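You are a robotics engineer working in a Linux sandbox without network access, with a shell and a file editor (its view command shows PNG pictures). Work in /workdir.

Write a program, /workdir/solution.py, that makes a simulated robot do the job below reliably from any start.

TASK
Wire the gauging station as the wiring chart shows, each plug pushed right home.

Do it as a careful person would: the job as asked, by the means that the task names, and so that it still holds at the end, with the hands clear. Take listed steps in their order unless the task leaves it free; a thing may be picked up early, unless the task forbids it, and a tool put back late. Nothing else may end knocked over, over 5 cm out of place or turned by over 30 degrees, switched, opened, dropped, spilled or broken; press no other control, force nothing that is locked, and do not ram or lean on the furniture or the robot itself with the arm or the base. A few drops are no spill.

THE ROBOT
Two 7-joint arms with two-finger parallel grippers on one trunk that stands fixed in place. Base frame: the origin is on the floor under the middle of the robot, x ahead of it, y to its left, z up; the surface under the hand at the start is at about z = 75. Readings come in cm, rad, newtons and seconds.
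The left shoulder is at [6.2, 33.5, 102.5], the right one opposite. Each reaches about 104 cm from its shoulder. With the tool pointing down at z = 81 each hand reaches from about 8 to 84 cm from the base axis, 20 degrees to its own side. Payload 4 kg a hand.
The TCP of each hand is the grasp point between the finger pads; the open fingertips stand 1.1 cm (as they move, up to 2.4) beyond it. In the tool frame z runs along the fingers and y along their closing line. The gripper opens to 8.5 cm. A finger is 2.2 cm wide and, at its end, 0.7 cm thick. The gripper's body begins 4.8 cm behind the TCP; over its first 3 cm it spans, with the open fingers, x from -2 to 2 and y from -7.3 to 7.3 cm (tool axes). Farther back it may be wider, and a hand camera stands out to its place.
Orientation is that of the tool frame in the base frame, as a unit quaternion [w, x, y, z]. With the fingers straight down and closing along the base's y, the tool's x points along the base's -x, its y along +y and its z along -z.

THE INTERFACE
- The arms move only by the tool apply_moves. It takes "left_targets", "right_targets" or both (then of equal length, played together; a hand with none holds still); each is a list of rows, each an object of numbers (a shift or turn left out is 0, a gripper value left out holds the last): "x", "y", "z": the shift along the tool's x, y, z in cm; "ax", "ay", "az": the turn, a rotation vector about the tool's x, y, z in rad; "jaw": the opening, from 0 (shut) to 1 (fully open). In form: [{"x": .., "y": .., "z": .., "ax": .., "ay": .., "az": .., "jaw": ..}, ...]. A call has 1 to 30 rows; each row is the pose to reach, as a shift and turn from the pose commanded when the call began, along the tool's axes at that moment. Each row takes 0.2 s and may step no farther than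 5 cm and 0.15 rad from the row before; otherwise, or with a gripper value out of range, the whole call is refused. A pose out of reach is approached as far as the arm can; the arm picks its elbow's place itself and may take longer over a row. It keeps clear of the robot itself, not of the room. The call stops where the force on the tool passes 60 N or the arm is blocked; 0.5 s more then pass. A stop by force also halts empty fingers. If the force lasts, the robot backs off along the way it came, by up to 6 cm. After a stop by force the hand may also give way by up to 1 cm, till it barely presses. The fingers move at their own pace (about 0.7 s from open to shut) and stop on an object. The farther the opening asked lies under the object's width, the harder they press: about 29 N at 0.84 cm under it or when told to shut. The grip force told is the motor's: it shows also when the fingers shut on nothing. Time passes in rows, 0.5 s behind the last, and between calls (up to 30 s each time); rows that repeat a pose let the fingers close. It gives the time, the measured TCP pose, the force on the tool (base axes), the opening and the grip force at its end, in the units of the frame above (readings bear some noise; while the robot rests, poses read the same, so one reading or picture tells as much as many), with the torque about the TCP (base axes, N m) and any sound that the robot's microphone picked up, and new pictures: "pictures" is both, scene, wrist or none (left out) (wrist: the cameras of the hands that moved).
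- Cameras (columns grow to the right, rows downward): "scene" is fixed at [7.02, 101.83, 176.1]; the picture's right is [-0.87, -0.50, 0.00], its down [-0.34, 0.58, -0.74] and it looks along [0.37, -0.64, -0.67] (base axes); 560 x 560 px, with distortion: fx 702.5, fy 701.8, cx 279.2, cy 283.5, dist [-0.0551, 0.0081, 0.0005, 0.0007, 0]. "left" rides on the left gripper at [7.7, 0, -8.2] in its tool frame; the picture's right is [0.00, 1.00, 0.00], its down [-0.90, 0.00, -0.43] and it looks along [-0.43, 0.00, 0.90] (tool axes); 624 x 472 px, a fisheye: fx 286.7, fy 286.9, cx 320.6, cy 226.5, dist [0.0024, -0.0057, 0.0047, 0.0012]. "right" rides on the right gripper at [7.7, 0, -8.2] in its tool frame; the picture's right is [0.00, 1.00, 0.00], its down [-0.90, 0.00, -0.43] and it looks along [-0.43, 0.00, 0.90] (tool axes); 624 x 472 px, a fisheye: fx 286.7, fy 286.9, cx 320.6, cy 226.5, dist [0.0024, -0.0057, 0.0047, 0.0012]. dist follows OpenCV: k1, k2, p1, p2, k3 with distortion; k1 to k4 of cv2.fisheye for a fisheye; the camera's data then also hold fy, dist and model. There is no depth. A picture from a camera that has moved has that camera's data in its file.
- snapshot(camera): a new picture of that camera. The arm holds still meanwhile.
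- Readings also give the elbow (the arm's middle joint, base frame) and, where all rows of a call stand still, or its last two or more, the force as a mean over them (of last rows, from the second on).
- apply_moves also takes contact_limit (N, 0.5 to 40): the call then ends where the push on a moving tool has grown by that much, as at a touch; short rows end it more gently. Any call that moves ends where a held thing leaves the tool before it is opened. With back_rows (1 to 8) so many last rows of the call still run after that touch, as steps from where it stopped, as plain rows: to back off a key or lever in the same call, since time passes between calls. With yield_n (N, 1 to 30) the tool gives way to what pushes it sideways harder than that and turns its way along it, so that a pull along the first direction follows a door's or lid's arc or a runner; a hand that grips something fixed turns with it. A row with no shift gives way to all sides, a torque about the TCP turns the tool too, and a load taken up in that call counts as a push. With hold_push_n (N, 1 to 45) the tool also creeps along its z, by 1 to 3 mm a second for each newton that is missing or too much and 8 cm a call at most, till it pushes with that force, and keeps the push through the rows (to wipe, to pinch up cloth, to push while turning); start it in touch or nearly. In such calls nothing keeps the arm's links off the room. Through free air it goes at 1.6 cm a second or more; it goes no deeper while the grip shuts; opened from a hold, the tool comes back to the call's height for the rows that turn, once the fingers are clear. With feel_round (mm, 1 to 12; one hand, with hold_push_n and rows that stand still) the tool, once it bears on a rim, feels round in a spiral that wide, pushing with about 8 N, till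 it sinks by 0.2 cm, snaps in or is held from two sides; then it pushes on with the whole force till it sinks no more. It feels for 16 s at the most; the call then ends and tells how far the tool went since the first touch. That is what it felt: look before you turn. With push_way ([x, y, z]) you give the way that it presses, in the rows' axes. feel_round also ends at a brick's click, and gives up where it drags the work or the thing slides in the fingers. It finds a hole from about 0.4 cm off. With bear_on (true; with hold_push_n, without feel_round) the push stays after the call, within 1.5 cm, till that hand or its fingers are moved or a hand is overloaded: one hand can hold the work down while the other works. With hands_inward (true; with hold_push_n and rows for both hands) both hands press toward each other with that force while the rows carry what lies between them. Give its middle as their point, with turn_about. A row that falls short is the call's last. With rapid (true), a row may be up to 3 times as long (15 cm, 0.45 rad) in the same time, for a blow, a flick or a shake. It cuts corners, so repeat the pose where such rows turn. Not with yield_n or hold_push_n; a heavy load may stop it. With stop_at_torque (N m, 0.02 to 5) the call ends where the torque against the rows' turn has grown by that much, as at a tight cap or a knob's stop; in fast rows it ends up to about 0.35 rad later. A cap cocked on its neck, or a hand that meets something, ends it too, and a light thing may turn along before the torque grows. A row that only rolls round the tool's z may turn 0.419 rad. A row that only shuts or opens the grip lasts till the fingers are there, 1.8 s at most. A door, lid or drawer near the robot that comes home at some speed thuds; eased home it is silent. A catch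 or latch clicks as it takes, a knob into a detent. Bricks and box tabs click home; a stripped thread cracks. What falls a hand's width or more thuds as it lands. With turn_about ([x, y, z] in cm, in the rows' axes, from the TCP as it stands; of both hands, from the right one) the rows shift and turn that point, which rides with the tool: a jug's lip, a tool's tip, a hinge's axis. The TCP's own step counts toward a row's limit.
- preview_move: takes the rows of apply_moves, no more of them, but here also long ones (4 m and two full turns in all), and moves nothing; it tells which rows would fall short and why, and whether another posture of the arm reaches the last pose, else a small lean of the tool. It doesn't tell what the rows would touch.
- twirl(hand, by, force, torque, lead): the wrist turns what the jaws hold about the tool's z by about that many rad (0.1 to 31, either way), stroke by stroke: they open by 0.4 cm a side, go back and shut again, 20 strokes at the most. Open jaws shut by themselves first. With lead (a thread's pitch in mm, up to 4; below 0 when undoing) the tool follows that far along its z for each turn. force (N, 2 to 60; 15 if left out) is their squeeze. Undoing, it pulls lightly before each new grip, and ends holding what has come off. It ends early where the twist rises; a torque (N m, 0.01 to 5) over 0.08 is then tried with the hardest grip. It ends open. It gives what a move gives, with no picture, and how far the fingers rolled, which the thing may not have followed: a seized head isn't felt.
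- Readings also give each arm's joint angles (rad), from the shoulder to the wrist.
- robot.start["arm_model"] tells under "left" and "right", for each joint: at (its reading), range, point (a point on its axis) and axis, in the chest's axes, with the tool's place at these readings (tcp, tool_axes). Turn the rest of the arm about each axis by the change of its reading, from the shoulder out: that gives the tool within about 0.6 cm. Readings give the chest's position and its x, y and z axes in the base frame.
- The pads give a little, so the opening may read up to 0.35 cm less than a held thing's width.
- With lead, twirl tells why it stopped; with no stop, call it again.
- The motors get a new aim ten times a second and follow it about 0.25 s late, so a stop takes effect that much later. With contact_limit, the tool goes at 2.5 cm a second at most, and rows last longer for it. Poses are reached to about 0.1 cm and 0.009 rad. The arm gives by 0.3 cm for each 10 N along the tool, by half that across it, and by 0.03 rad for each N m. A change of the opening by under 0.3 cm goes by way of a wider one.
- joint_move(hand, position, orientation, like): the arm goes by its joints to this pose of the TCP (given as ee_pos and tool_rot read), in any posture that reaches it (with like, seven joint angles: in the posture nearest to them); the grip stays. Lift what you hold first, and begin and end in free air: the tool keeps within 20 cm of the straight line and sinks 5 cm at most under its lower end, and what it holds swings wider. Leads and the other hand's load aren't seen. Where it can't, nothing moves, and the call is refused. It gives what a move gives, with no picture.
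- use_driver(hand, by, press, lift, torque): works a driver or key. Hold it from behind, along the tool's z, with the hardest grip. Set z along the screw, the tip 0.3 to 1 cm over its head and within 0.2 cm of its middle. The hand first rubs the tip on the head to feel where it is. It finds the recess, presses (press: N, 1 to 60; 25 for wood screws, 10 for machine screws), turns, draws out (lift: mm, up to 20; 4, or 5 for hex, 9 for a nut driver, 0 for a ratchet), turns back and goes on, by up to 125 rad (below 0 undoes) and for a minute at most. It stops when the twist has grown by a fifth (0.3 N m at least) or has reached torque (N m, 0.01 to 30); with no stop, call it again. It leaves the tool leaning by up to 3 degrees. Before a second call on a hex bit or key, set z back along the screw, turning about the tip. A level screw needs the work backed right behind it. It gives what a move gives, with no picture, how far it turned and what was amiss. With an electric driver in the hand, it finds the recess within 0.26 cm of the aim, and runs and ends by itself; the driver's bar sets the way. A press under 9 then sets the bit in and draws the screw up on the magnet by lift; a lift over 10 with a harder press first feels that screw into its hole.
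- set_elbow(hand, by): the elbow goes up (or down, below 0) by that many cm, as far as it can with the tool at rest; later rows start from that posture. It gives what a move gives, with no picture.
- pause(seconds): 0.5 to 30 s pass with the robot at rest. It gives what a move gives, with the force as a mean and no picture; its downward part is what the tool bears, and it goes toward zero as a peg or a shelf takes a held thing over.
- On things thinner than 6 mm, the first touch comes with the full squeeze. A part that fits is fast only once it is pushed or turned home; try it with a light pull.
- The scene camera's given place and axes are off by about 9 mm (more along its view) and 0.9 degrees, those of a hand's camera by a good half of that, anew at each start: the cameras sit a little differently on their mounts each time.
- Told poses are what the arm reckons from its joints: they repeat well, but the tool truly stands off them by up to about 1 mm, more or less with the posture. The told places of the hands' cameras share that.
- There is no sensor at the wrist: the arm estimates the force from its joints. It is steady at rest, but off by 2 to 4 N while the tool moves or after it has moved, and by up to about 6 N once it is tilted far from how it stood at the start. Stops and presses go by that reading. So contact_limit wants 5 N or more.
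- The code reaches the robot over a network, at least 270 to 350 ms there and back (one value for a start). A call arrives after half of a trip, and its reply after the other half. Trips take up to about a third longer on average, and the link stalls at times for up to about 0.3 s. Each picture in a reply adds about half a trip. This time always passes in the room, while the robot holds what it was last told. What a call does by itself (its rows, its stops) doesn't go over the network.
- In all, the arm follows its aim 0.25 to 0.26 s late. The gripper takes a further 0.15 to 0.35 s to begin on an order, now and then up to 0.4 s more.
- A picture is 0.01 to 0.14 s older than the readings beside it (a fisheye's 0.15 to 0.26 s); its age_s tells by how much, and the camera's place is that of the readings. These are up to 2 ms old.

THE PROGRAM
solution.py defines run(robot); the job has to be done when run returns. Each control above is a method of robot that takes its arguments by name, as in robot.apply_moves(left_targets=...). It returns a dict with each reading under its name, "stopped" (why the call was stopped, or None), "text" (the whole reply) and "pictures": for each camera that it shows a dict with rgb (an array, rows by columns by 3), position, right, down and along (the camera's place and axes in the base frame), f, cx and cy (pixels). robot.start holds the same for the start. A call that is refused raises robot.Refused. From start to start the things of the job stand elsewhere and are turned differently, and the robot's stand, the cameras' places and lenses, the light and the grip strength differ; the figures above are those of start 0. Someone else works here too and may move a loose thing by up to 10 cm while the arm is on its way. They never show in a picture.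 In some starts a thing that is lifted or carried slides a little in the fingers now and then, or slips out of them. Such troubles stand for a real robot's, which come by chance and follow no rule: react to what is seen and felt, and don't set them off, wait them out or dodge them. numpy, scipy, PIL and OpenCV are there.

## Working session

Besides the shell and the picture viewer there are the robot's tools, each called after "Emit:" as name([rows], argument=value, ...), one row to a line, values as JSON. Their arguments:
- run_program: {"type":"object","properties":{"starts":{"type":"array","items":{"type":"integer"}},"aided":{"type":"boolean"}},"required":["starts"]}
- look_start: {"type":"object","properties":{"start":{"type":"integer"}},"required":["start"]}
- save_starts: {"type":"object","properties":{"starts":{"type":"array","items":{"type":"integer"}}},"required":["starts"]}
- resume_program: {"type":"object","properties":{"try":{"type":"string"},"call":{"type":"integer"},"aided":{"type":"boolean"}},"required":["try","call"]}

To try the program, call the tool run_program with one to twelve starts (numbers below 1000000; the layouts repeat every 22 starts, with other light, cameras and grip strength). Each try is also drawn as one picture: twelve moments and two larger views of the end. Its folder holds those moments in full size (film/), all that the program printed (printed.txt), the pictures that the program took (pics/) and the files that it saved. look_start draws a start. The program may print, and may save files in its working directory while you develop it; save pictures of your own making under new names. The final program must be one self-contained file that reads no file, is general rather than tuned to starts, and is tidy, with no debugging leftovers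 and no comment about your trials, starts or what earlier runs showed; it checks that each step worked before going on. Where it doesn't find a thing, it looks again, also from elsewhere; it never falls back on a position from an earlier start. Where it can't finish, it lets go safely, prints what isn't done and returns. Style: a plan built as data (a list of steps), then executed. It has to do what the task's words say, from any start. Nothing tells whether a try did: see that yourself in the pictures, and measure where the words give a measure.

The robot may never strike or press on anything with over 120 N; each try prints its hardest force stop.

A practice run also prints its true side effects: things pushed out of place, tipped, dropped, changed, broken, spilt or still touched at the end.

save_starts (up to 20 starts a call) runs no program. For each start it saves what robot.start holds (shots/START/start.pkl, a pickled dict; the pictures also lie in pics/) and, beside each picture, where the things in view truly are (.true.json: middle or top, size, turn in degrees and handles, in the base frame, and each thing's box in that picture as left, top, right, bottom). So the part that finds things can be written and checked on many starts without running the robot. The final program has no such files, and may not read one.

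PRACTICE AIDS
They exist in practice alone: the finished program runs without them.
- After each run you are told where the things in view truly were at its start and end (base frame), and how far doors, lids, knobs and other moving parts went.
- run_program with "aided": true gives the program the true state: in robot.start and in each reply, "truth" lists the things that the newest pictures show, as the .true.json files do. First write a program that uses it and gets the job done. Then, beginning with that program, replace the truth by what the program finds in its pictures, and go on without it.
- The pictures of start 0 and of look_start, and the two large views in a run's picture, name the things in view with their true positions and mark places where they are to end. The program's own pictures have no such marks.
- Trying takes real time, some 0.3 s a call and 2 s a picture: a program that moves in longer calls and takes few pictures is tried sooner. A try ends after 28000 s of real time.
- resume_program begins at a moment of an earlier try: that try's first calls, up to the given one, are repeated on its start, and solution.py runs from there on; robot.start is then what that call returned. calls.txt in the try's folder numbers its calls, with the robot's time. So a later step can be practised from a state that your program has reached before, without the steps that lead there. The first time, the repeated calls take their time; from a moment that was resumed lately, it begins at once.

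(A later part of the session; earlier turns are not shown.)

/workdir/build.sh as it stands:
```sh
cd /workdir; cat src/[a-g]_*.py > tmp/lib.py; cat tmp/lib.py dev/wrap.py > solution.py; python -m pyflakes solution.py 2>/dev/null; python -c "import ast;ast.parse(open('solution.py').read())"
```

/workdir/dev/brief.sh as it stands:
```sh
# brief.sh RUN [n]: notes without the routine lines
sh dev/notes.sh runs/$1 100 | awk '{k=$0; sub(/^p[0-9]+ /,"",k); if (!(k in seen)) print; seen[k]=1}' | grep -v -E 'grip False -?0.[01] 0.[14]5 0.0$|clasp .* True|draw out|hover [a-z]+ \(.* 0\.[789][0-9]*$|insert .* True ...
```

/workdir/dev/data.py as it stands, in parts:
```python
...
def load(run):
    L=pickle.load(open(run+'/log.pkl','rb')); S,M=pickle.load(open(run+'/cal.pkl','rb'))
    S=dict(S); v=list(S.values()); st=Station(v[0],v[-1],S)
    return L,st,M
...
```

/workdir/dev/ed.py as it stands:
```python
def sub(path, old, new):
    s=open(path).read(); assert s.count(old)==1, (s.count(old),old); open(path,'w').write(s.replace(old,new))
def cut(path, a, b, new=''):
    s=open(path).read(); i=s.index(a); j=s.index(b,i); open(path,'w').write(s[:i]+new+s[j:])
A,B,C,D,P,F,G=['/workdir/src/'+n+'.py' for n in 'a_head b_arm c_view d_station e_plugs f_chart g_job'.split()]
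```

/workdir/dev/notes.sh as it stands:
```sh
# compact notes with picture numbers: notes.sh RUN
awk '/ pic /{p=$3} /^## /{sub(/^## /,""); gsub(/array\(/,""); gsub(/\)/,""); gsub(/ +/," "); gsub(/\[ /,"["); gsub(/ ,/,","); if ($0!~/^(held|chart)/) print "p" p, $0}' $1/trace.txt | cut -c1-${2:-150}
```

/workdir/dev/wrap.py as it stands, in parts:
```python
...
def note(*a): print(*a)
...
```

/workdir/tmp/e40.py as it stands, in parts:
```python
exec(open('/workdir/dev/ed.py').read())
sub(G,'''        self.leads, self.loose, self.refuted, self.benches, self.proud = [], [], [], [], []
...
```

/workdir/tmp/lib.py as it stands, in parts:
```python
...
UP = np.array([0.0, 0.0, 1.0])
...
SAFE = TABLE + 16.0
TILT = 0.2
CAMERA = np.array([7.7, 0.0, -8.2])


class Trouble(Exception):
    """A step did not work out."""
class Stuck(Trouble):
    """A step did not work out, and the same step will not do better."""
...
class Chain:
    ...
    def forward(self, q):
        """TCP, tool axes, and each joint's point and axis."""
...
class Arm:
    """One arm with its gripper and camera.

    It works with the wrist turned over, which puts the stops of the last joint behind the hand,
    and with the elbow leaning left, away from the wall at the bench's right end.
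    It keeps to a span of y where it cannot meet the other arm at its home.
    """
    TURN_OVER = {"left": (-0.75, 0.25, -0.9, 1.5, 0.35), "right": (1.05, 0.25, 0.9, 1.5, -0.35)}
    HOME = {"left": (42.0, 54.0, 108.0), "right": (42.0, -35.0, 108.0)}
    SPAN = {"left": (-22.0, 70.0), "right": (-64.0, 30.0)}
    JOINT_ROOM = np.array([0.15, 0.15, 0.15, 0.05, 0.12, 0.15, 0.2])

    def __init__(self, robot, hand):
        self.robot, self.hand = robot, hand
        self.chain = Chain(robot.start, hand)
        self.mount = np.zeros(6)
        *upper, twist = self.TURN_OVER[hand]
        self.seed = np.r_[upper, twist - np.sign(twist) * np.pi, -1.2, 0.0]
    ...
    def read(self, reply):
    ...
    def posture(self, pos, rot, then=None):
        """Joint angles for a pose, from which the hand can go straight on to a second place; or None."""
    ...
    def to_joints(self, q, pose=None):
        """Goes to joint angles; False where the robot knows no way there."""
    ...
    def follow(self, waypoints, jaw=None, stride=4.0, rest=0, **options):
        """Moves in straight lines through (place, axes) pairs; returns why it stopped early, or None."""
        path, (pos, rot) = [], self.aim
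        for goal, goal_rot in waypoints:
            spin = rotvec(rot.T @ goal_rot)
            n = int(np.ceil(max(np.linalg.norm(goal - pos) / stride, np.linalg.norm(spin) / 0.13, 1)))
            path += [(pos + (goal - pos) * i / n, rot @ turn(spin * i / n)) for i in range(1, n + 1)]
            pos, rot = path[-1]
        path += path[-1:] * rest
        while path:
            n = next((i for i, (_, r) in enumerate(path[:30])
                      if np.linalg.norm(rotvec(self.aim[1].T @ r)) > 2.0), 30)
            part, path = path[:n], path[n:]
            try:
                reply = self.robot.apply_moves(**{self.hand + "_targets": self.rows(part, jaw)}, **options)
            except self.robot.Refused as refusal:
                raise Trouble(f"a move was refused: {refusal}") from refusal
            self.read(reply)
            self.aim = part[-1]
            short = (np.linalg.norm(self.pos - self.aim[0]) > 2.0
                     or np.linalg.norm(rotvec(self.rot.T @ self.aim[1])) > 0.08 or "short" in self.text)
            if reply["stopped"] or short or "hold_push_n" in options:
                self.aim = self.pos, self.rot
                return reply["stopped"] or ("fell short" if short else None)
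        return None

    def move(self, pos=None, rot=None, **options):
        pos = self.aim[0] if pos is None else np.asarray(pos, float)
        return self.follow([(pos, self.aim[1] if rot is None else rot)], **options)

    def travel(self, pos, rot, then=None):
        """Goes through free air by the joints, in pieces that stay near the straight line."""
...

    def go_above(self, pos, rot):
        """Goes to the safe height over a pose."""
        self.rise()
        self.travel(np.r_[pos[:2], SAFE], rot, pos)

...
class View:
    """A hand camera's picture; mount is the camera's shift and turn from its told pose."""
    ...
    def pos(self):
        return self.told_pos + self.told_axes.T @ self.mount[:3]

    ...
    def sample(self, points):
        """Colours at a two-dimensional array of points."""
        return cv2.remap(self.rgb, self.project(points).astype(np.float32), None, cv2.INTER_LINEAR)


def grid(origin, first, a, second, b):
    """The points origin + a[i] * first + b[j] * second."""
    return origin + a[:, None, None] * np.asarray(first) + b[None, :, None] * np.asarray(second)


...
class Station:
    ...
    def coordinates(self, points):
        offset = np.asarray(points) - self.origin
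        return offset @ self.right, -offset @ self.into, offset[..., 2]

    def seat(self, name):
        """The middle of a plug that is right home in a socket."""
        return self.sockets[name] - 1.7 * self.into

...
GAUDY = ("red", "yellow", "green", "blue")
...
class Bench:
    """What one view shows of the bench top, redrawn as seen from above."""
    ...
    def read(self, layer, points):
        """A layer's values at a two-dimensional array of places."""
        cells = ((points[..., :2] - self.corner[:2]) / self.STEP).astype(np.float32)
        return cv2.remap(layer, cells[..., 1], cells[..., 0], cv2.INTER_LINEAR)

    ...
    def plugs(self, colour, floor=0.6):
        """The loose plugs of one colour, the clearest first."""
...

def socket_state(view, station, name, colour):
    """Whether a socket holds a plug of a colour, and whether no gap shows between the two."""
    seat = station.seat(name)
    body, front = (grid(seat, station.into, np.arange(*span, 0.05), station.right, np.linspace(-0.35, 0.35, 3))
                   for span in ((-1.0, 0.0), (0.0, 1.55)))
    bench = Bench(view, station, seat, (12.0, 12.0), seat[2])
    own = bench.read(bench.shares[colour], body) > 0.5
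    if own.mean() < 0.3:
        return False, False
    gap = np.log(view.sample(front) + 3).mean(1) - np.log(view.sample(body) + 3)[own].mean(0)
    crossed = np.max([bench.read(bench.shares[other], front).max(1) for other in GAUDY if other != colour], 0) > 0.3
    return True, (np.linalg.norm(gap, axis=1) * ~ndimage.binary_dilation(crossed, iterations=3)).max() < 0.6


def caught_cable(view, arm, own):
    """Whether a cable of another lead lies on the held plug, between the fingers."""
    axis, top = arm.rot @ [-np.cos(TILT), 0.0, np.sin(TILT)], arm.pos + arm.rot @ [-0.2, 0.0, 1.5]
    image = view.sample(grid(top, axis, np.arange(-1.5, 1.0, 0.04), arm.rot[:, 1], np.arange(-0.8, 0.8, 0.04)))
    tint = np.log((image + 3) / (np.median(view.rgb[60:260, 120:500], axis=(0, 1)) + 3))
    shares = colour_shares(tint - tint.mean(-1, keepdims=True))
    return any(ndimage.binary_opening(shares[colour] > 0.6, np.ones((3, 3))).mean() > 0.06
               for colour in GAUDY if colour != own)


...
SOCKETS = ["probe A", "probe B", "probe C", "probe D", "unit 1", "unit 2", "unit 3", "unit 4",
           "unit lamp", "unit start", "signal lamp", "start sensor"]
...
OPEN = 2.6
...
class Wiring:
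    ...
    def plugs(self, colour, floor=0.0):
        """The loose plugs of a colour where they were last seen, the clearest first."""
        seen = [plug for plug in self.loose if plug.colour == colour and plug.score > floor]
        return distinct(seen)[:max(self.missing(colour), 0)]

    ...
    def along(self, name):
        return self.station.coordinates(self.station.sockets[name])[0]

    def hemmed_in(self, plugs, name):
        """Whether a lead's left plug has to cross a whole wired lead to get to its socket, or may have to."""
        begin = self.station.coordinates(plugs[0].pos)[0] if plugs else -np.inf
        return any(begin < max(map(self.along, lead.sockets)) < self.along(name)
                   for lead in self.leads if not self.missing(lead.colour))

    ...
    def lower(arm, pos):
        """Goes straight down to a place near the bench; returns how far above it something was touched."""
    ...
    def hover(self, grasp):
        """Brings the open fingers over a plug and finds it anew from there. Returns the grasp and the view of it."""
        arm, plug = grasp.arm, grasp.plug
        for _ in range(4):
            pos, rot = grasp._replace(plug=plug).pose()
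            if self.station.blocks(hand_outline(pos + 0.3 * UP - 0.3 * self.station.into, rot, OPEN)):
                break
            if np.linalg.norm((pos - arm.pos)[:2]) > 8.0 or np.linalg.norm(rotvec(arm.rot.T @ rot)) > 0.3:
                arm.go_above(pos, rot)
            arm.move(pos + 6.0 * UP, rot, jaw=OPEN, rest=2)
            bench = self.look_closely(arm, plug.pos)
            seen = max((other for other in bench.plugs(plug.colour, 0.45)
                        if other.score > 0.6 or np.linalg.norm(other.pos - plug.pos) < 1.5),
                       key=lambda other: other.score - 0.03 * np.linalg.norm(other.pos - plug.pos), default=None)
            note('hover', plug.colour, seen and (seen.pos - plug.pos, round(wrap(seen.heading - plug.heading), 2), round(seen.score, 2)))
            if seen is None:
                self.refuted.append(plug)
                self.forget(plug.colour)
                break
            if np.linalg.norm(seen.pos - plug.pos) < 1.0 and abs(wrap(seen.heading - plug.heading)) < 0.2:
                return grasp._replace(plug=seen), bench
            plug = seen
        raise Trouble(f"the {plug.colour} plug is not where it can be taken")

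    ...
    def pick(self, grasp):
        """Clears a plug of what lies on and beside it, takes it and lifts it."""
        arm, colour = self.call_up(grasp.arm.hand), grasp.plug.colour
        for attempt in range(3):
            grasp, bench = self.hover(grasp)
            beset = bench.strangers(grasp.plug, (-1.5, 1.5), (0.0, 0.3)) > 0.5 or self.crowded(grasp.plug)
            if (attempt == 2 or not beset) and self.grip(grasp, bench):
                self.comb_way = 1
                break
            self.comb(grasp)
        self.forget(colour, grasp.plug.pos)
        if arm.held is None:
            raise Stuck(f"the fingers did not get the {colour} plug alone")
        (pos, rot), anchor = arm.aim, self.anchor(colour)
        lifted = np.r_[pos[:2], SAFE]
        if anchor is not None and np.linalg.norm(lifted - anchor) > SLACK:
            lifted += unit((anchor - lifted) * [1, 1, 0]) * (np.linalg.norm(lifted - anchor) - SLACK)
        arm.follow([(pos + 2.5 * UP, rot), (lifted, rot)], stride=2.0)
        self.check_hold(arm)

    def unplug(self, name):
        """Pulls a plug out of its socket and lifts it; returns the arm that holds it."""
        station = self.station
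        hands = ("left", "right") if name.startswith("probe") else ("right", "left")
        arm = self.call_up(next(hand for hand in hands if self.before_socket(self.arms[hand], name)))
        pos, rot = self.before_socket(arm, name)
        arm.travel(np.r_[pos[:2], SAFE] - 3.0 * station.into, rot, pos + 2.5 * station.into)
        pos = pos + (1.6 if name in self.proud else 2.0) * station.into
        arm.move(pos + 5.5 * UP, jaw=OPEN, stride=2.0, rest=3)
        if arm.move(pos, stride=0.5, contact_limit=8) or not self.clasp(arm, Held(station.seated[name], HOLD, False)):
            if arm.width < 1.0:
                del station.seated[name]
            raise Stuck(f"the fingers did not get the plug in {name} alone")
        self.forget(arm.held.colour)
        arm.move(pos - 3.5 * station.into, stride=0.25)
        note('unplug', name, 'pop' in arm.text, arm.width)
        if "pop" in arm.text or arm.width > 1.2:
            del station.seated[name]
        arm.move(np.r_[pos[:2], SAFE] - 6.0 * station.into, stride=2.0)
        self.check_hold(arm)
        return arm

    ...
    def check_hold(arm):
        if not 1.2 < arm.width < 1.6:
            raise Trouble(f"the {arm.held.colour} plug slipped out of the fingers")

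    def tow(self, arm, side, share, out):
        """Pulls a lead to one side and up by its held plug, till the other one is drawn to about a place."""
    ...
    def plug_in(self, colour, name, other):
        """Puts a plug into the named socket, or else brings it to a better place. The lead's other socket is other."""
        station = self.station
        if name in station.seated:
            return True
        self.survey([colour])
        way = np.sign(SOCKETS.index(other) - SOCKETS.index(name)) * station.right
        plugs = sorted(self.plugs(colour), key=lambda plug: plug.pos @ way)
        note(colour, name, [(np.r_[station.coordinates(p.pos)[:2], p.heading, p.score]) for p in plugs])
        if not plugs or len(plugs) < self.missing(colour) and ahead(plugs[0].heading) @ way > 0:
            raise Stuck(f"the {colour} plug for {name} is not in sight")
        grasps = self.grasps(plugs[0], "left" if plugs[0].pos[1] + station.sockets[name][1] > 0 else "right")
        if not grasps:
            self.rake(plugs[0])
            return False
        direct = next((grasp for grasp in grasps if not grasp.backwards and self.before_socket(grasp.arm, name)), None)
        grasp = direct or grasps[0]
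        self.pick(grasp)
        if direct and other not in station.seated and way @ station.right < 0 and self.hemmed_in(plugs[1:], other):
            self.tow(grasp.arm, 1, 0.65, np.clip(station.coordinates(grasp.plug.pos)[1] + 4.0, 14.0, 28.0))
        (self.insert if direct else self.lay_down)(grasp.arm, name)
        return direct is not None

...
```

View /workdir/tmp/a.png

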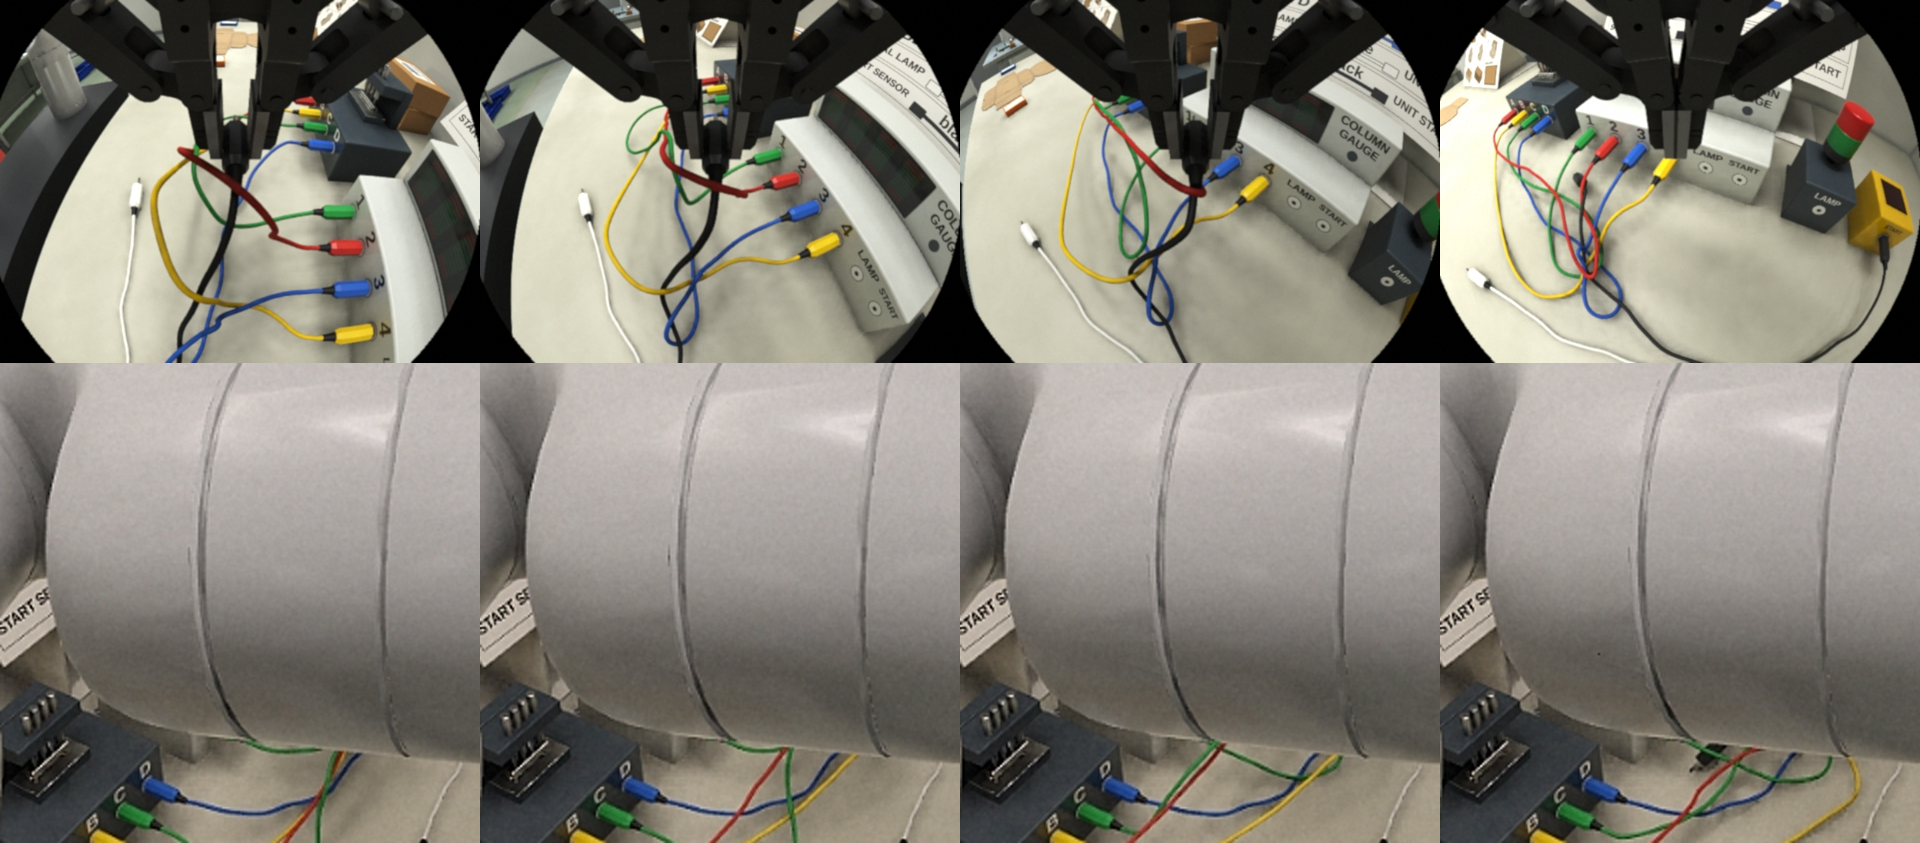

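```bash
cd /workdir && for r in runs/017_start* runs/015_start*; do echo -n "${r:5}: "; sh dev/notes.sh $r 100 | grep -E " tow |(black unit start|white unit lamp) \[" | head -6 | sed -E 's/^p[0-9]+ //; s/ 0.2 0.0 None//; s/ unit (start|lamp)//' | tr '\n' ';' | cut -c1-260; echo; done; for s in 67 76 82 81; do echo "== $s"; sh dev/brief.sh 017_start$s 60 | grep -v -E " (unit|probe|start|signal) [A-Za-z0-9]+ \[\["; done; grep -n -B6 -A8 "did not snap" runs/017_start82/trace.txt | cut -c1-330
```

```text
017_start67: tow [75.52 26.02 45.64];tow [46.05 22.56 18. ] 0.2 0.0 fell short;black [];tow [75.46 26.03 45.63];black [[49.66, 19.54, 1.25, 0.9 ]];tow [75.46 27.21 39.78];

017_start68: tow [75.29 14. 39.77];black [[32.77, 14.3, 1.6, 0.69]];black [[26.29, 13.13, 1.08, 0.69]];black [[22.22, 12.63, 1.57, 0.7 ]];black [[34.09, 7.54, -1.25, 0.7 ]];black [[33.86, 7.51, -1.08, 0.81], [63.99, 2.02, -0.14, 0.6 ]];

017_start69: tow [75.5 15.35 39.82];black [[41.61, 13.13, 1.37, 0.93]];tow [75.47 25.82 39.8 ];white [[40.54, 22.33, 1.31, 0.72]];

017_start72: tow [75.47 16.45 39.82];black [[40.11, 16.92, 1.34, 0.89]];tow [75.42 25.79 39.77];white [[40.32, 25.14, 1.34, 0.76]];

017_start73: tow [75.52 15.05 39.81];black [[39.05, 17.44, 1.54, 0.94]];tow [74.73 25.85 21.59] 0.2 0.0 stopped in row 6 (right hand: the held thing left the tool; the ;tow [75.49 28.03 39.85];white [[41.72, 21.73, 1.19, 0.86]];

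017_start74: tow [75.28 17.75 39.8 ];black [[43.58, 17.89, 1.19, 0.9 ]];tow [75.25 28.02 39.81];white [[41.37, 27.13, 1.4, 0.74]];

017_start76: black [[50., 26., -0., 0.75]];tow [75.4 20.45 39.79];white [[41.56, 23.31, 1.6, 0.86]];

017_start77: tow [75.44 14.05 39.78];black [[39.93, 13., 1.4, 0.9 ]];tow [75.38 21.31 39.78];white [[41.32, 20.13, 1.37, 0.84]];

017_start80: tow [75.47 21.16 39.75];black [[40.63, 17.89, 1.28, 0.92]];tow [75.48 28.02 39.83];white [[50.02, 24.33, 1.11, 0.76]];

017_start81: tow [75.36 18.04 39.79];black [[40.06, 17.34, 1.4, 0.88]];tow [75.43 28.03 39.82];white [[42.34, 24.33, 1.25, 0.81]];

017_start82: tow [75.47 21.58 39.76];black [[40.34, 18.43, 1.31, 0.89]];tow [75.45 28.02 39.78] 0.2 0.3 None;white [[40.73, 25.21, 1.37, 0.71]];

017_start84: tow [75.55 19.82 39.82];black [[41.78, 21.92, 1.4, 0.92]];tow [75.48 28. 39.84];white [[39.69, 28.36, 1.49, 0.74]];

015_start44: tow [75.3 14.45 40. ] [0.9 1.9 -1.2];black [[41.61, 13., 1.43, 0.93]];tow [75.23 28.02 40.03] [0.4 0.1 -1.5];white [[40.42, 27.06, 1.46, 0.79]];

015_start46: tow [75.1 14.03 39.99] [-1. 0. -1.];black [[39.47, 14.04, 1.49, 0.96]];tow [75.06 18.62 40.03] [-0.8 -1.3 -1.3];white [[40.8, 23.35, 1.66, 0.84]];

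015_start48: tow [75.03 14.05 39.96] [-0.6 -0.3 -1.1];black [[40.42, 14.71, 1.54, 0.93]];tow [74.97 28.03 39.99] [0.1 0.6 -1. ];white [[39.02, 28.01, 1.49, 0.72]];

015_start49: tow [75.23 17.61 40.05] [-1.7 0.1 -2.4];black [[47.61, 17.91, 1.34, 0.91]];tow [75.11 27.99 39.93] [-0.7 -0.1 -1.1];white [[41.49, 27.79, 1.43, 0.72]];

015_start50: tow [75.13 28.03 40.03] [1. -0.2 -2.4];black [[36.08, 17.43, 1.25, 0.8 ]];white [[15.86, 23.4, 1.6, 0.82]];white [[17.99, 23.17, 1.6, 0.77]];

015_start53: tow [75.22 14.04 40.01] [0.2 0.5 -1.9];black [[35.6, 14.86, 1.37, 0.89]];tow [75.29 28.01 39.98] [-0.5 0.8 -0.6];white [[39.78, 27.98, 1.43, 0.87]];

015_start56: tow [75.21 16.68 40.03] [-1.1 -1. -0.5];black [[40.23, 13.08, 1.08, 0.9 ]];tow [75.22 24.05 39.97] [-1.1 -0.4 -0.7];white [[40.67, 20.41, 1.49, 0.81]];

015_start57: tow [75.4 17.81 39.95] [1.6 0.9 -1.1];black [[39.86, 15.02, 1.4, 0.93]];tow [75.35 26.19 40.05] [-0.2 1. -0.9];white [[40.35, 24.92, 1.4, 0.77]];

015_start60: black [[11.43, 12.4, 1.43, 0.82], [65.51, 21.2, -1.86, 0.91]];white [[19.1, 22.3, 1.48, 0.93], [74.61, 27., -1.66, 0.97]];

015_start61: tow [75. 13.99 39.98] [0.7 1.3 -0.3];black [[39.51, 12.03, 1.05, 0.9 ]];tow [75.05 23.86 39.96] [0.5 0.9 -1.3];white [[41.24, 27.8, 1.6, 0.77]];

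015_start64: tow [75.13 15.65 40. ] [0.9 0.9 1.5];black [[44.69, 11.4, 0.64, 0.91]];tow [75.19 25.19 39.98] [2.1 -0.4 1.8];white [[43.66, 19.24, 1.11, 0.86]];

015_start65: tow [75.1 19.63 22.25] [0.5 0.4 -0.9];black [[32.08, 13.94, 1.6, 0.81]];tow [75.12 28.05 39.94] [0.1 -1.3 0.2];white [[40.86, 26.65, 1.4, 0.8 ]];

== 67
p23 hover blue ([0.14, 0.1, 0. ], -0.02, 0.63
p24 clasp 1.41 False
p24 comb 1 0.0
p26 comb -1 0.0
p28 the fingers did not get the blue plug alone
p29 unplug unit 3 True 1.41
p29 tow [75.52 26.02 45.64] 0.2 0.0 None
p44 hover black ([-0.03, -0.27, 0. ], -0.08, 0.68
p47 tow [46.05 22.56 18. ] 0.2 0.0 fell short
p53 black unit start []
p53 the black plug for unit start is not in sight
p54 unplug start sensor True 1.41
p54 tow [75.46 26.03 45.63] 0.2 0.0 None
p60 tow [75.46 27.21 39.78] 0.2 0.0 None
p64 hover white ([-0.07, 0.41, 0. ], 0.03, 0.48
p69 inspect [] []
p69 Done: every plug is home.
== 76
p13 rake yellow [66.67 3.23 -1.51 1.03 2. 0. ]
p14 rake yellow [65.38 8.23 -2.06 5.23 0. 0. ]
p15 rake yellow [11.86 4.8 1.57 1.8 0. 0. ]
p17 rake blue [19.46 3.1 1.31 1.45 0. 0. ]
p44 lay down [51.5 26. 0.7] 1.3
p44 the left arm finds no way to [35. -22. 91.]
p45 lay down [50. 26. 0.7] -0.0
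p55 tow [75.4 20.45 39.79] 0.2 0.0 None
p62 inspect [] []
p62 Done: every plug is home.
== 82
p14 rake blue [16.95 2.99 1.34 1.45 0. 0.8 ]
p15 rake blue [16.39 5.53 1.49 2.53 0. 0. ]
p18 insert unit 4 False [-0.19 -0.1 0.12]
p18 the yellow plug did not snap into unit 4
p24 insert unit 4 False [0.82 -0.08 0.62]
p24 push False
p25 lay down [33.5 14. 0.7] -0.0
p30 comb 1 1.0
p31 comb -1 0.0
p53 tow [75.47 21.58 39.76] 0.2 0.0 None
p64 tow [75.45 28.02 39.78] 0.2 0.3 None
p66 hover white ([0.19, 0.1, 0. ], 0.0, 0.69
p71 inspect [] []
p71 Done: every plug is home.
== 81
p14 rake blue [62.86 3.55 -1.54 1.45 0. 0. ]
p15 rake blue [7.88 5. 1.54 2. 0. 0. ]
p17 comb 1 0.0
p26 the yellow plug is not where it can be taken
p41 tow [75.36 18.04 39.79] 0.2 0.0 None
p46 tow [75.43 28.03 39.82] 0.2 0.0 None
p53 inspect [] []
p53 Done: every plug is home.
90-75 189.3 apply right [ 46.68 -21.92  91.1 ] F [-0.8 -0.4  1.4] w 1.39 lean 0.53 ey -13 pick 
91-76 194.5 joint right [53.91  6.96 91.01] F [ 0.   0.1 -0.6] w 1.39 lean 0.52 ey -6 insert>travel 
92-77 196.0 apply right [56.9   6.88 86.8 ] F [ 1.   0.6 -0.3] w 1.39 lean 0.53 ey -4 insert 
93-78 199.1 apply right [56.94  6.93 81.29] F [-0.4  1.5  1.9] w 1.39 lean 0.53 ey -3 insert 
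94-79 202.3 apply right [58.84  6.85 81.43] F [0.3 0.7 1.8] w 0.0 lean 0.54 ey -3 insert ['the right tool went since the first touch: [0.49, -0.14, 0.1]', 'stopped in row 3 (right hand): the held thing left the tool; the commanded pose is now the measured one']
95-## insert unit 4 False [-0.19 -0.1   0.12]
96:## the yellow plug did not snap into unit 4
97-80 204.4 apply right [58.82  6.87 81.44] F [0.2 1.2 1.1] w 2.48 lean 0.54 ey -3 recover>release 
98-81 205.8 apply right [58.85  6.92 85.43] F [2.4 0.6 0.5] w 2.48 lean 0.55 ey -4 recover>release 
99-82 207.1 apply right [58.81  6.87 91.02] F [ 0.1  1.9 -0.1] w 2.48 lean 0.56 ey -5 recover>release>rise 
100-83 209.5 joint right [ 46.06 -15.83 104.82] F [0.4 0.5 1.7] w 2.48 lean 0.30 ey -21 survey>travel 
101-84 pic 19 right survey
102-85 215.6 joint right [ 41.96 -34.96 108.04] F [0.6 0.5 1.3] w 2.48 lean 0.37 ey -22 survey>call_up>go_home>travel 
103-86 219.6 joint left [ 46.12  32.75 104.81] F [-0.3 -1.  -1.4] w 2.58 lean 0.29 ey 41 survey>travel 
104-87 pic 20 left survey
--
130-109 270.6 apply left [56.94  6.91 86.64] F [-0.8  1.2 -1.2] w 1.36 lean 0.33 ey 27 insert 
131-110 273.6 apply left [56.92  6.9  81.11] F [ 0.4  1.8 -0.7] w 1.36 lean 0.32 ey 25 insert 
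132-111 283.0 apply left [59.91  6.87 81.79] F [ 0.   0.3 -1.1] w 1.36 lean 0.36 ey 26 insert ['the left tool went since the first touch: [0.58, -0.09, 0.73]', 'stopped in row 3 (left hand): it sank and bears again, or is held from two sides; the commanded pose is now the measured one']
133-## insert unit 4 False [ 0.82 -0.08  0.62]
134-112 285.8 apply left [59.94  6.83 81.75] F [-23.7   4.9   5.6] w 1.36 lean 0.37 ey 26 insert 
135-## push False
136:## the yellow plug did not snap into unit 4
137-113 289.0 apply left [55.84  6.89 81.65] F [ 0.   1.  -2.1] w 1.36 lean 0.33 ey 26 recover 
138-114 290.4 apply left [55.69  6.89 90.99] F [ 0.5 -0.1 -3.1] w 1.36 lean 0.36 ey 28 recover>rise 
139-115 pic 25 left recover>lay_down
140-## lay down [33.5 14.   0.7] -0.0
141-116 293.0 joint left [46.68  6.75 91.05] F [ 0.4  0.6 -1.7] w 1.36 lean 0.29 ey 28 recover>lay_down>go_above>travel 
142-117 294.4 apply left [46.74  6.69 80.96] F [-0.7  0.  -0.4] w 1.36 lean 0.27 ey 24 recover>lay_down>lower 
143-118 296.3 apply left [46.72  6.72 78.77] F [ 0.6  1.  -1.9] w 1.36 lean 0.26 ey 23 recover>lay_down>lower 
144-119 298.6 apply left [46.73  6.72 78.12] F [0.9 2.9 2.2] w 1.36 lean 0.25 ey 23 recover>lay_down>lower 
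```

```bash
cd /workdir && grep -n -B12 -A8 "fell short" runs/017_start67/trace.txt | cut -c1-400 | head -40; grep -n -B12 -A8 "finds no way" runs/017_start76/trace.txt | cut -c1-300 | head -40; grep -h "insert>travel" runs/017_start*/trace.txt | wc -l;  grep -h "REFUSED" runs/017_start*/trace.txt | cut -c1-250 | sort | uniq -c
```

```text
368-295 pic 46 right pick>hover>look_closely
369-## hover black (array([ 0.06, -0.03,  0.  ]), 0.0, 0.85)
370-296 732.7 apply right [44.93 -1.62 83.05] F [0.5 0.7 0.2] w 2.58 lean 0.30 ey -12 pick>grip 
371-297 733.7 apply right [44.93 -1.64 81.03] F [-0.5  0.   0.3] w 2.58 lean 0.30 ey -11 pick>grip>lower 
372-298 735.6 apply right [44.93 -1.65 78.82] F [0.5 0.9 0.3] w 2.58 lean 0.29 ey -11 pick>grip>lower 
373-299 737.9 apply right [44.99 -1.64 78.07] F [0.9 0.4 0.4] w 2.58 lean 0.29 ey -11 pick>grip>lower 
374-## grip False 0.0 0.45 0.0
375-300 740.2 apply right [44.96 -1.67 77.99] F [0.6 0.7 0.6] w 1.41 lean 0.29 ey -10 pick>grip>clasp 
376-301 pic 47 right pick>grip>clasp
377-## clasp 1.41 True
378-302 743.1 apply right [44.92 -1.66 91.06] F [ 0.2 -1.2  0.3] w 1.41 lean 0.30 ey -14 pick 
379-303 749.7 apply right [ 43.98 -15.82  93.  ] F [ 0.3  0.2 -0.2] w 1.41 lean 0.05 ey -24 tow ['right hand out of reach, approached as far as the arm can: row 7 (row 7: joint 5, 7 at its end (1 is at the shoulder); short by 1.1 cm and 0.07 rad)']
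380:## tow [46.05 22.56 18.  ] 0.2 0.0 fell short
381-304 758.5 joint right [ 58.96 -31.96  91.01] F [-1.5  0.4  0.4] w 1.41 lean 0.31 ey -25 insert>travel 
382-305 760.0 apply right [ 61.95 -31.97  86.86] F [-1.5 -0.1  1. ] w 1.41 lean 0.33 ey -24 insert 
383-306 763.1 apply right [ 61.94 -31.93  81.36] F [-0.1 -0.2  1.2] w 1.41 lean 0.32 ey -25 insert 
384-307 769.9 apply right [ 65.32 -31.95  81.24] F [-1.7  0.3 -0.7] w 1.41 lean 0.41 ey -24 insert ['the right tool went since the first touch: [1.48, 0.04, -0.06]', 'heard: snap', 'stopped in row 3 (right hand): it sank and bears again, or is held from two sides; the commanded pose is now the measured one']
385-## insert start sensor True [ 0.84  0.03 -0.22]
386-308 772.1 apply right [ 65.32 -31.94  81.24] F [-1.5  0.6 -0.6] w 2.47 lean 0.41 ey -24 insert>release 
387-309 773.6 apply right [ 65.29 -31.97  85.28] F [-0.1  0.4  0.5] w 2.47 lean 0.42 ey -24 insert>release 
388-310 774.9 apply right [ 65.33 -31.94  90.98] F [-0.2  0.6  0.1] w 2.47 lean 0.43 ey -25 insert>release>rise 
315-253 604.9 apply left [47.08 32.39 78.48] F [ 0.1  0.  -2. ] w 2.56 lean 0.27 ey 36 pick>grip>lower 
316-254 607.1 apply left [47.08 32.4  77.74] F [-0.5 -0.4 -1.3] w 2.56 lean 0.26 ey 36 pick>grip>lower 
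317-## grip False 0.0 0.15 0.0
318-255 609.3 apply left [47.07 32.4  77.74] F [-0.6 -0.6 -1. ] w 1.4 lean 0.26 ey 36 pick>grip>clasp 
319-256 pic 43 left pick>grip>clasp
320-## clasp 1.4 True
321-257 612.3 apply left [47.12 32.36 90.99] F [ 1.9  1.2 -2.4] w 1.4 lean 0.26 ey 38 pick 
322-258 pic 44 left lay_down
323-## lay down [51.5 26.   0.7] 1.3
324-259 616.1 joint left [41.14  5.22 90.97] F [ 1.  -0.6 -1.9] w 1.4 lean 0.30 ey 23 lay_down>go_above>travel 
325-REFUSED joint_move it found no way there; nothing moved lay_down>go_above>travel
326-260 618.6 apply left [ 35.65 -20.    90.98] F [ 1.2 -0.6 -1.5] w 1.4 lean 0.42 ey 4 lay_down>go_above>travel ['left hand out of reach, approached as far as the arm can: row 7 (row 7: the arm would meet the other arm; short by 2.0 cm and 0.017 rad)']
327:## the left arm finds no way to [ 35. -22.  91.]
328-261 619.6 apply left [ 35.63 -19.95  91.  ] F [ 1.  -0.4 -1.6] w 1.4 lean 0.42 ey 4 recover 
329-262 pic 45 left recover>lay_down
330-## lay down [50.  26.   0.7] -0.0
331-263 624.8 joint left [ 34.65 -19.69  90.99] F [ 0.4 -1.1 -3. ] w 1.4 lean 0.33 ey 9 recover>lay_down>go_above>travel 
332-264 626.4 apply left [ 34.67 -19.76  80.79] F [ 1.4 -0.9 -0.7] w 1.4 lean 0.30 ey 6 recover>lay_down>lower 
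333-265 628.2 apply left [ 34.7  -19.66  78.58] F [ 2.   0.  -1.2] w 1.4 lean 0.30 ey 5 recover>lay_down>lower 
334-266 630.5 apply left [ 34.71 -19.74  77.81] F [ 1.5 -0.6 -1.3] w 1.4 lean 0.30 ey 5 recover>lay_down>lower 
335-267 632.5 apply left [ 34.7  -19.74  77.83] F [ 1.8 -0.7 -1.3] w 2.48 lean 0.30 ey 5 recover>lay_down>release 
161
      1 REFUSED joint_move it found no way there; nothing moved lay_down>go_above>travel
```

```bash
cd /workdir && cat > tmp/e41.py <<'E'
exec(open('/workdir/dev/ed.py').read())
sub(B,'SPAN = {"left": (-22.0, 70.0)','SPAN = {"left": (-17.0, 70.0)')
sub(B,'''    def go_above(self, pos, rot):
''','''    def carry(self, pos, rot, then=None):
        """Like travel, but slowly, and it gives up where the held lead begins to pull."""
        goal = self.posture(pos, rot, then)
        for _ in range(0 if goal is None else 4):
            halfway = (self.pos + pos) / 2, self.chain.forward((self.joints + goal) / 2)[1]
            stop = self.follow([halfway, (pos, rot)], stride=2.5, contact_limit=PULL)
            note('carry', stop, self.force, np.round(np.abs(self.joints - goal).max(), 2))
            if stop and stop != SHORT:
                raise Stuck(f"the {self.held.colour} lead got caught or slipped on the way")
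            if not stop or (easier := self.posture(self.pos, self.rot)) is None:
                break
            self.to_joints(easier)
        self.travel(pos, rot, then)

    def go_above(self, pos, rot):
''')
sub(B,'("fell short" if short else None)','(SHORT if short else None)')
sub(A,'''CAMERA = np.array([7.7, 0.0, -8.2])
''','''CAMERA = np.array([7.7, 0.0, -8.2])
PULL = 9.0
SHORT = "fell short"
''')
sub(G,'''        arm.follow([(pos + 2.5 * UP, rot), (lifted, rot)], stride=2.0)
        self.check_hold(arm)
''','''        stop = arm.follow([(pos + 2.5 * UP, rot), (lifted, rot)], stride=2.0, contact_limit=PULL)
        self.check_hold(arm)
        if stop and stop != SHORT:
            raise Stuck(f"the {colour} lead is caught")
''')
sub(G,'''                    arm.go_above(pos, rot)
                    self.lower(arm, pos)
                    self.loose.append(plug)
''','''                    arm.carry(np.r_[pos[:2], SAFE], rot, pos)
                    self.lower(arm, pos)
                    self.loose.append(plug)
''')
sub(G,'''        arm.travel(np.r_[pos[:2], SAFE] - 3.0 * station.into, rot, pos + 2.5 * station.into)
        self.check_hold(arm)
''','''        arm.carry(np.r_[pos[:2], SAFE] - 3.0 * station.into, rot, pos + 2.5 * station.into)
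        self.check_hold(arm)
''')
sub(G,'''            arm.move(pos + 6.0 * UP, rot, jaw=OPEN, rest=2)
''','''            arm.move(pos + 6.0 * UP, rot, jaw=OPEN, rest=2)
            if arm.width < 2.0:
                raise Stuck(f"the {arm.hand} fingers do not open")
''')
sub(G,'''        grasps = self.grasps(plugs[0], "left"''','''        leftmost = way @ station.right > 0
        if leftmost and other in station.seated and self.hemmed_in(plugs, name):
            raise Stuck(f"the {colour} plug for {name} lies among wired leads")
        grasps = self.grasps(plugs[0], "left"''')
sub(G,'''        if direct and other not in station.seated and way @ station.right < 0 and self.hemmed_in(plugs[1:], other):
            self.tow(grasp.arm, 1, 0.65, np.clip(station.coordinates(grasp.plug.pos)[1] + 4.0, 14.0, 28.0))
''','''        if direct and not leftmost and other not in station.seated and self.hemmed_in(plugs[1:], other):
            share = 0.65 if any(self.along(wired) > self.along(other) for wired in station.seated) else 0.73
            self.tow(grasp.arm, 1, share, np.clip(station.coordinates(grasp.plug.pos)[1] + 4.0, 14.0, 28.0))
''')
cut(P,'def socket_state','def caught_cable','''def socket_state(view, station, name, colour):
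    """Whether a socket holds a plug of a colour, and whether that is right home: no gap before it, its tail not out."""
    top = station.sockets[name] + 0.45 * UP
    front, body, tail = (grid(top, -station.into, np.arange(*span, 0.05), station.right, np.linspace(-0.3, 0.3, 3))
                         for span in ((0.2 if colour == "black" else 0.35, 1.9), (1.9, 2.9), (3.6, 3.66)))
    bench = Bench(view, station, top, (12.0, 12.0), top[2])
    own = bench.read(bench.shares[colour], body) > 0.5
    if own.mean() < 0.3:
        return False, False
    shade = np.median(view.sample(body)[own], axis=0)
    gap = np.linalg.norm(np.log(view.sample(front) + 3).mean(1) - np.log(shade + 3), axis=1)
    crossed = np.max([bench.read(bench.shares[other], front).max(1) for other in GAUDY if other != colour], 0) > 0.3
    tail_out = np.linalg.norm(view.sample(tail).mean((0, 1)) - shade) < 0.4 * np.linalg.norm(shade)
    DEBUG.append(((gap * ~ndimage.binary_dilation(crossed, iterations=3)).max(), np.linalg.norm(view.sample(tail).mean((0, 1)) - shade) / np.linalg.norm(shade)))
    return True, (gap * ~ndimage.binary_dilation(crossed, iterations=3)).max() < 0.6 and (colour == "black" or not tail_out)


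''')
E
python tmp/e41.py && sh build.sh && cat > tmp/t33.py <<'E'
exec(open('/workdir/dev/data.py').read())
DEBUG=[]
COL={"probe A":"red","unit 2":"red","probe B":"yellow","unit 4":"yellow","probe C":"green","unit 1":"green","probe D":"blue","unit 3":"blue","signal lamp":"white","unit lamp":"white","start sensor":"black","unit start":"black"}
for run in sorted(glob.glob('runs/01[3-7]_start*')):
    try: L,st,M=load(run)
    except Exception: continue
    idx=[i for i,p in enumerate(L) if 'inspect' in p['name']][-4:]
    if len(idx)<4: continue
    views=[View(L[i],M[L[i]['hand']]) for i in idx]
    out=[];G=[];T=[]
    for n in SOCKETS:
        vs=sorted(views,key=lambda v:np.linalg.norm(v.pos-st.seat(n)))[:2]
        res=[]
        for v in vs:
            DEBUG.clear(); s=socket_state(v,st,n,COL[n]); res.append((s,DEBUG[0] if DEBUG else (np.nan,np.nan)))
        G.append(res[0][1][0]); T.append(res[0][1][1])
        if not all(r[0][1] for r in res): out.append((n,[(int(r[0][0]),int(r[0][1]),round(float(r[1][0]),2),round(float(r[1][1]),2)) for r in res]))
    print(run[5:].ljust(12),'G',(np.nan_to_num(G)*100).astype(int),'T',(np.nan_to_num(T)*100).astype(int)); 
    for o in out: print('        ',o)
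E
python tmp/t33.py
```

```text
013_start1   G [34 27 14 33 29 14 11 23  7 21 24 13] T [54 71 57 65 57 67 68 69 73 20 75  4]
013_start11  G [40 11 11 26 19 21 13 24  8 18 18 22] T [63 77 70 63 56 74 74 75 80 17 75 23]
013_start2   G [ 8 11 11 12 17 13 10 50  9 21 25 19] T [59 76 60 57 54 69 69 73 82 36 78 16]
014_start22  G [30  0  4 14  5  9  4 18 17 24 25 23] T [59  0 49 55 48 64 64 67 73 73 84 17]
         ('probe B', [(0, 0, nan, nan), (0, 0, nan, nan)])
014_start25  G [24 11  5 19 13 25  7 27 13 62 26 18] T [59 72 61 66 57 71 65 73 68  3 83 28]
         ('unit start', [(1, 0, 0.63, 0.04), (1, 1, 0.49, 0.17)])
         ('start sensor', [(1, 1, 0.18, 0.28), (0, 0, nan, nan)])
014_start26  G [32  0 10 42  8  9 10 36  6 10 21 13] T [59  0 60  8 42 63 63 65 78 45 75 29]
         ('probe B', [(0, 0, nan, nan), (0, 0, nan, nan)])
         ('probe D', [(1, 0, 0.42, 0.09), (1, 0, 0.3, 0.21)])
014_start27  G [17  9 18 24 20 26 13 21 16 32  0 20] T [49 73 64 67 64 70 65 75 81 16  0 24]
         ('probe A', [(1, 1, 0.18, 0.49), (1, 0, 0.54, 0.39)])
         ('signal lamp', [(0, 0, nan, nan), (0, 0, nan, nan)])
014_start29  G [29  9 13 26 15 16 40 30 12 33 25 23] T [40 64 64 73 52 49 63 77 84  6 77 28]
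014_start30  G [25 30 17 25 15 27 19 14 16 18 16 17] T [43 63 58 62 46 41 57 68 76 26 74 26]
         ('probe A', [(1, 1, 0.26, 0.44), (0, 0, nan, nan)])
         ('probe B', [(1, 1, 0.3, 0.64), (0, 0, nan, nan)])
         ('probe C', [(1, 1, 0.17, 0.59), (1, 0, 0.26, 0.38)])
014_start32  G [30 17 17 21 17  7  7 31  6 20 21 13] T [53 68 51 54 47 61 57 74 76  4 75 29]
         ('unit start', [(1, 1, 0.21, 0.04), (1, 0, 0.63, 0.04)])
014_start35  G [30 13 12  0 30 48 45 18  6 41 27 28] T [53 74 58  0 50 46 65 80 86 13 80 31]
         ('probe D', [(0, 0, nan, nan), (0, 0, nan, nan)])
         ('start sensor', [(1, 1, 0.28, 0.32), (1, 0, 0.64, 1.02)])
014_start37  G [ 9 30  9 17 17 26 11 42 18 24 20 20] T [55 55 61 60 54 69 66 75 73 12 77  6]
         ('probe A', [(1, 1, 0.1, 0.56), (1, 0, 0.32, 0.38)])
014_start41  G [44 52 36 30 32 17 14 41 15 25 13 15] T [68 78 61 48 66 70 45 73 76 36 74 13]
         ('unit 1', [(1, 1, 0.33, 0.66), (1, 0, 0.36, 0.37)])
014_start42  G [32 13  7 27 19 17  6 28  5 17 21  0] T [61 70 56 68 51 66 66 57 82 12 79  0]
         ('start sensor', [(0, 0, nan, nan), (0, 0, nan, nan)])
014_start43  G [ 0  0  0 23  0  7  7 29  8 16 24  8] T [ 0  0  0 55  0 64 63 66 83 32 80  5]
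         ('probe A', [(0, 0, nan, nan), (0, 0, nan, nan)])
         ('probe B', [(0, 0, nan, nan), (0, 0, nan, nan)])
         ('probe C', [(0, 0, nan, nan), (0, 0, nan, nan)])
         ('unit 1', [(0, 0, nan, nan), (0, 0, nan, nan)])
         ('unit start', [(1, 1, 0.16, 0.33), (1, 0, 0.72, 0.09)])
015_start46  G [25  0  6  0 15 10  8 34 12 10 30 11] T [60  0 62  0 46 69 67 77 80 10 75 14]
         ('probe B', [(0, 0, nan, nan), (0, 0, nan, nan)])
         ('probe C', [(1, 1, 0.07, 0.62), (1, 0, 0.37, 0.38)])
         ('probe D', [(0, 0, nan, nan), (0, 0, nan, nan)])
015_start48  G [37 18  6 19 16 19 10 32 12 13 12  8] T [63 68 64 62 55 73 77 72 79 33 73 24]
015_start49  G [28 14  8 20 22 14 12 36 12 15 22 24] T [39 75 58 63 54 42 68 71 77  5 76  5]
         ('probe A', [(1, 0, 0.28, 0.39), (1, 1, 0.29, 0.59)])
015_start50  G [27  0 18 20 25 23 26 16 12 19 23 26] T [10  0 52 62 44 67  7 68 76  5 75  2]
         ('probe A', [(1, 0, 0.27, 0.11), (1, 0, 0.32, 0.39)])
         ('probe B', [(0, 0, nan, nan), (0, 0, nan, nan)])
         ('unit 1', [(1, 1, 0.25, 0.45), (1, 0, 0.23, 0.38)])
         ('unit 3', [(1, 0, 0.26, 0.08), (1, 0, 0.35, 0.15)])
015_start53  G [33 12 10 30 24 10 10 28  5 22 30 40] T [55 68 63 58 57 66 61 77 86 14 77  3]
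         ('unit start', [(1, 1, 0.23, 0.15), (1, 0, 0.72, 0.07)])
         ('start sensor', [(1, 1, 0.4, 0.03), (1, 0, 0.67, 1.38)])
015_start56  G [21 28  7 25 10 17 30 12 22 20 20 26] T [56 67 61 68 54 66 56 70 79 15 75 13]
         ('unit 1', [(1, 1, 0.1, 0.54), (1, 0, 0.23, 0.33)])
015_start60  G [16  0 24 29 18 11 15 32 20 19 20 31] T [52  0 67 62 36 63 65 72 82 19 75 51]
         ('probe B', [(0, 0, nan, nan), (0, 0, nan, nan)])
         ('unit 1', [(1, 0, 0.19, 0.36), (1, 1, 0.29, 0.48)])
         ('unit start', [(1, 1, 0.2, 0.2), (1, 0, 0.69, 0.06)])
015_start61  G [35 29 17 26  8 10  8 37  8 17 19 19] T [59 76 59 57 53 67 68 73 75 11 71  7]
015_start64  G [26 34 26 26 28 17  9 25 10 23 16 18] T [57 66 61 69 59 70 67 72 78  6 75  9]
015_start65  G [32 12 17 18 16 22 38 14 21 16 15 23] T [60 71 60 55 47 69 62 72 81 14 79 15]
         ('unit 1', [(1, 1, 0.16, 0.48), (1, 0, 0.36, 0.37)])
016_start46  G [35 26  9 26 17 18 17 37 12  0 26  0] T [62 73 64 63 56 71 71 77 79  0 77  0]
         ('unit start', [(0, 0, nan, nan), (0, 0, nan, nan)])
         ('start sensor', [(0, 0, nan, nan), (0, 0, nan, nan)])
016_start56  G [29 13  8 14 13 20 33 31 18 21  7 21] T [61 73 62 63 49 68 64 76 78 11 66  7]
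         ('unit 1', [(1, 1, 0.13, 0.5), (1, 0, 0.39, 0.39)])
016_start60  G [12 20 13 25 17 24 11 23 18 15 12 16] T [51 70 64 62 52 71 67 76 80  8 71 16]
017_start67  G [41 19 11 10 32 11  9 19  7 11 22 12] T [57 72 61 59 52 70 62 69 74 16 74 24]
017_start68  G [41 35 12 30  9 11 13 27  0  0  0 13] T [60 67 62 60 54 60 58 29  0  0  0 12]
         ('unit 1', [(1, 1, 0.1, 0.54), (1, 0, 0.3, 0.32)])
         ('unit 4', [(1, 0, 0.28, 0.3), (1, 0, 0.22, 0.3)])
         ('unit lamp', [(0, 0, nan, nan), (0, 0, nan, nan)])
         ('unit start', [(0, 0, nan, nan), (0, 0, nan, nan)])
         ('signal lamp', [(0, 0, nan, nan), (0, 0, nan, nan)])
017_start72  G [29 23 24 21 18 14  8 28 14 14 22 10] T [55 70 64 67 49 65 63 70 74 12 72 23]
017_start73  G [25 31 17 28 25 21 12 62 11 29 22 22] T [49 78 59  9 54 69 61 76 75  6 77 24]
         ('probe D', [(1, 0, 0.29, 0.09), (1, 0, 0.44, 0.09)])
         ('unit 4', [(1, 0, 0.62, 0.77), (1, 1, 0.35, 0.7)])
017_start76  G [48 13  6 25 17 12 12 40 12 13 32 12] T [62 76 59 65 51 70 65 81 86 10 84 33]
         ('unit start', [(1, 1, 0.14, 0.11), (1, 0, 0.61, 0.04)])
017_start77  G [29 17 25 14 22 10 12 35  8 13 28 21] T [34 63 55 54 50 61 60 71 73  2 71 12]
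         ('probe A', [(1, 0, 0.3, 0.34), (1, 1, 0.54, 0.63)])
017_start81  G [18 47 24 27 19 10 11 39  8 13 24 26] T [51 70 61 62 67 68 60 78 82  5 80 12]
         ('unit start', [(1, 1, 0.13, 0.06), (1, 0, 0.63, 0.14)])
         ('start sensor', [(1, 1, 0.27, 0.13), (1, 0, 0.64, 1.13)])
017_start82  G [43 38 12 25 22 23  8 24  4 16 16 17] T [62 72 63 70 56 71 66 71 75 20 70  9]
```

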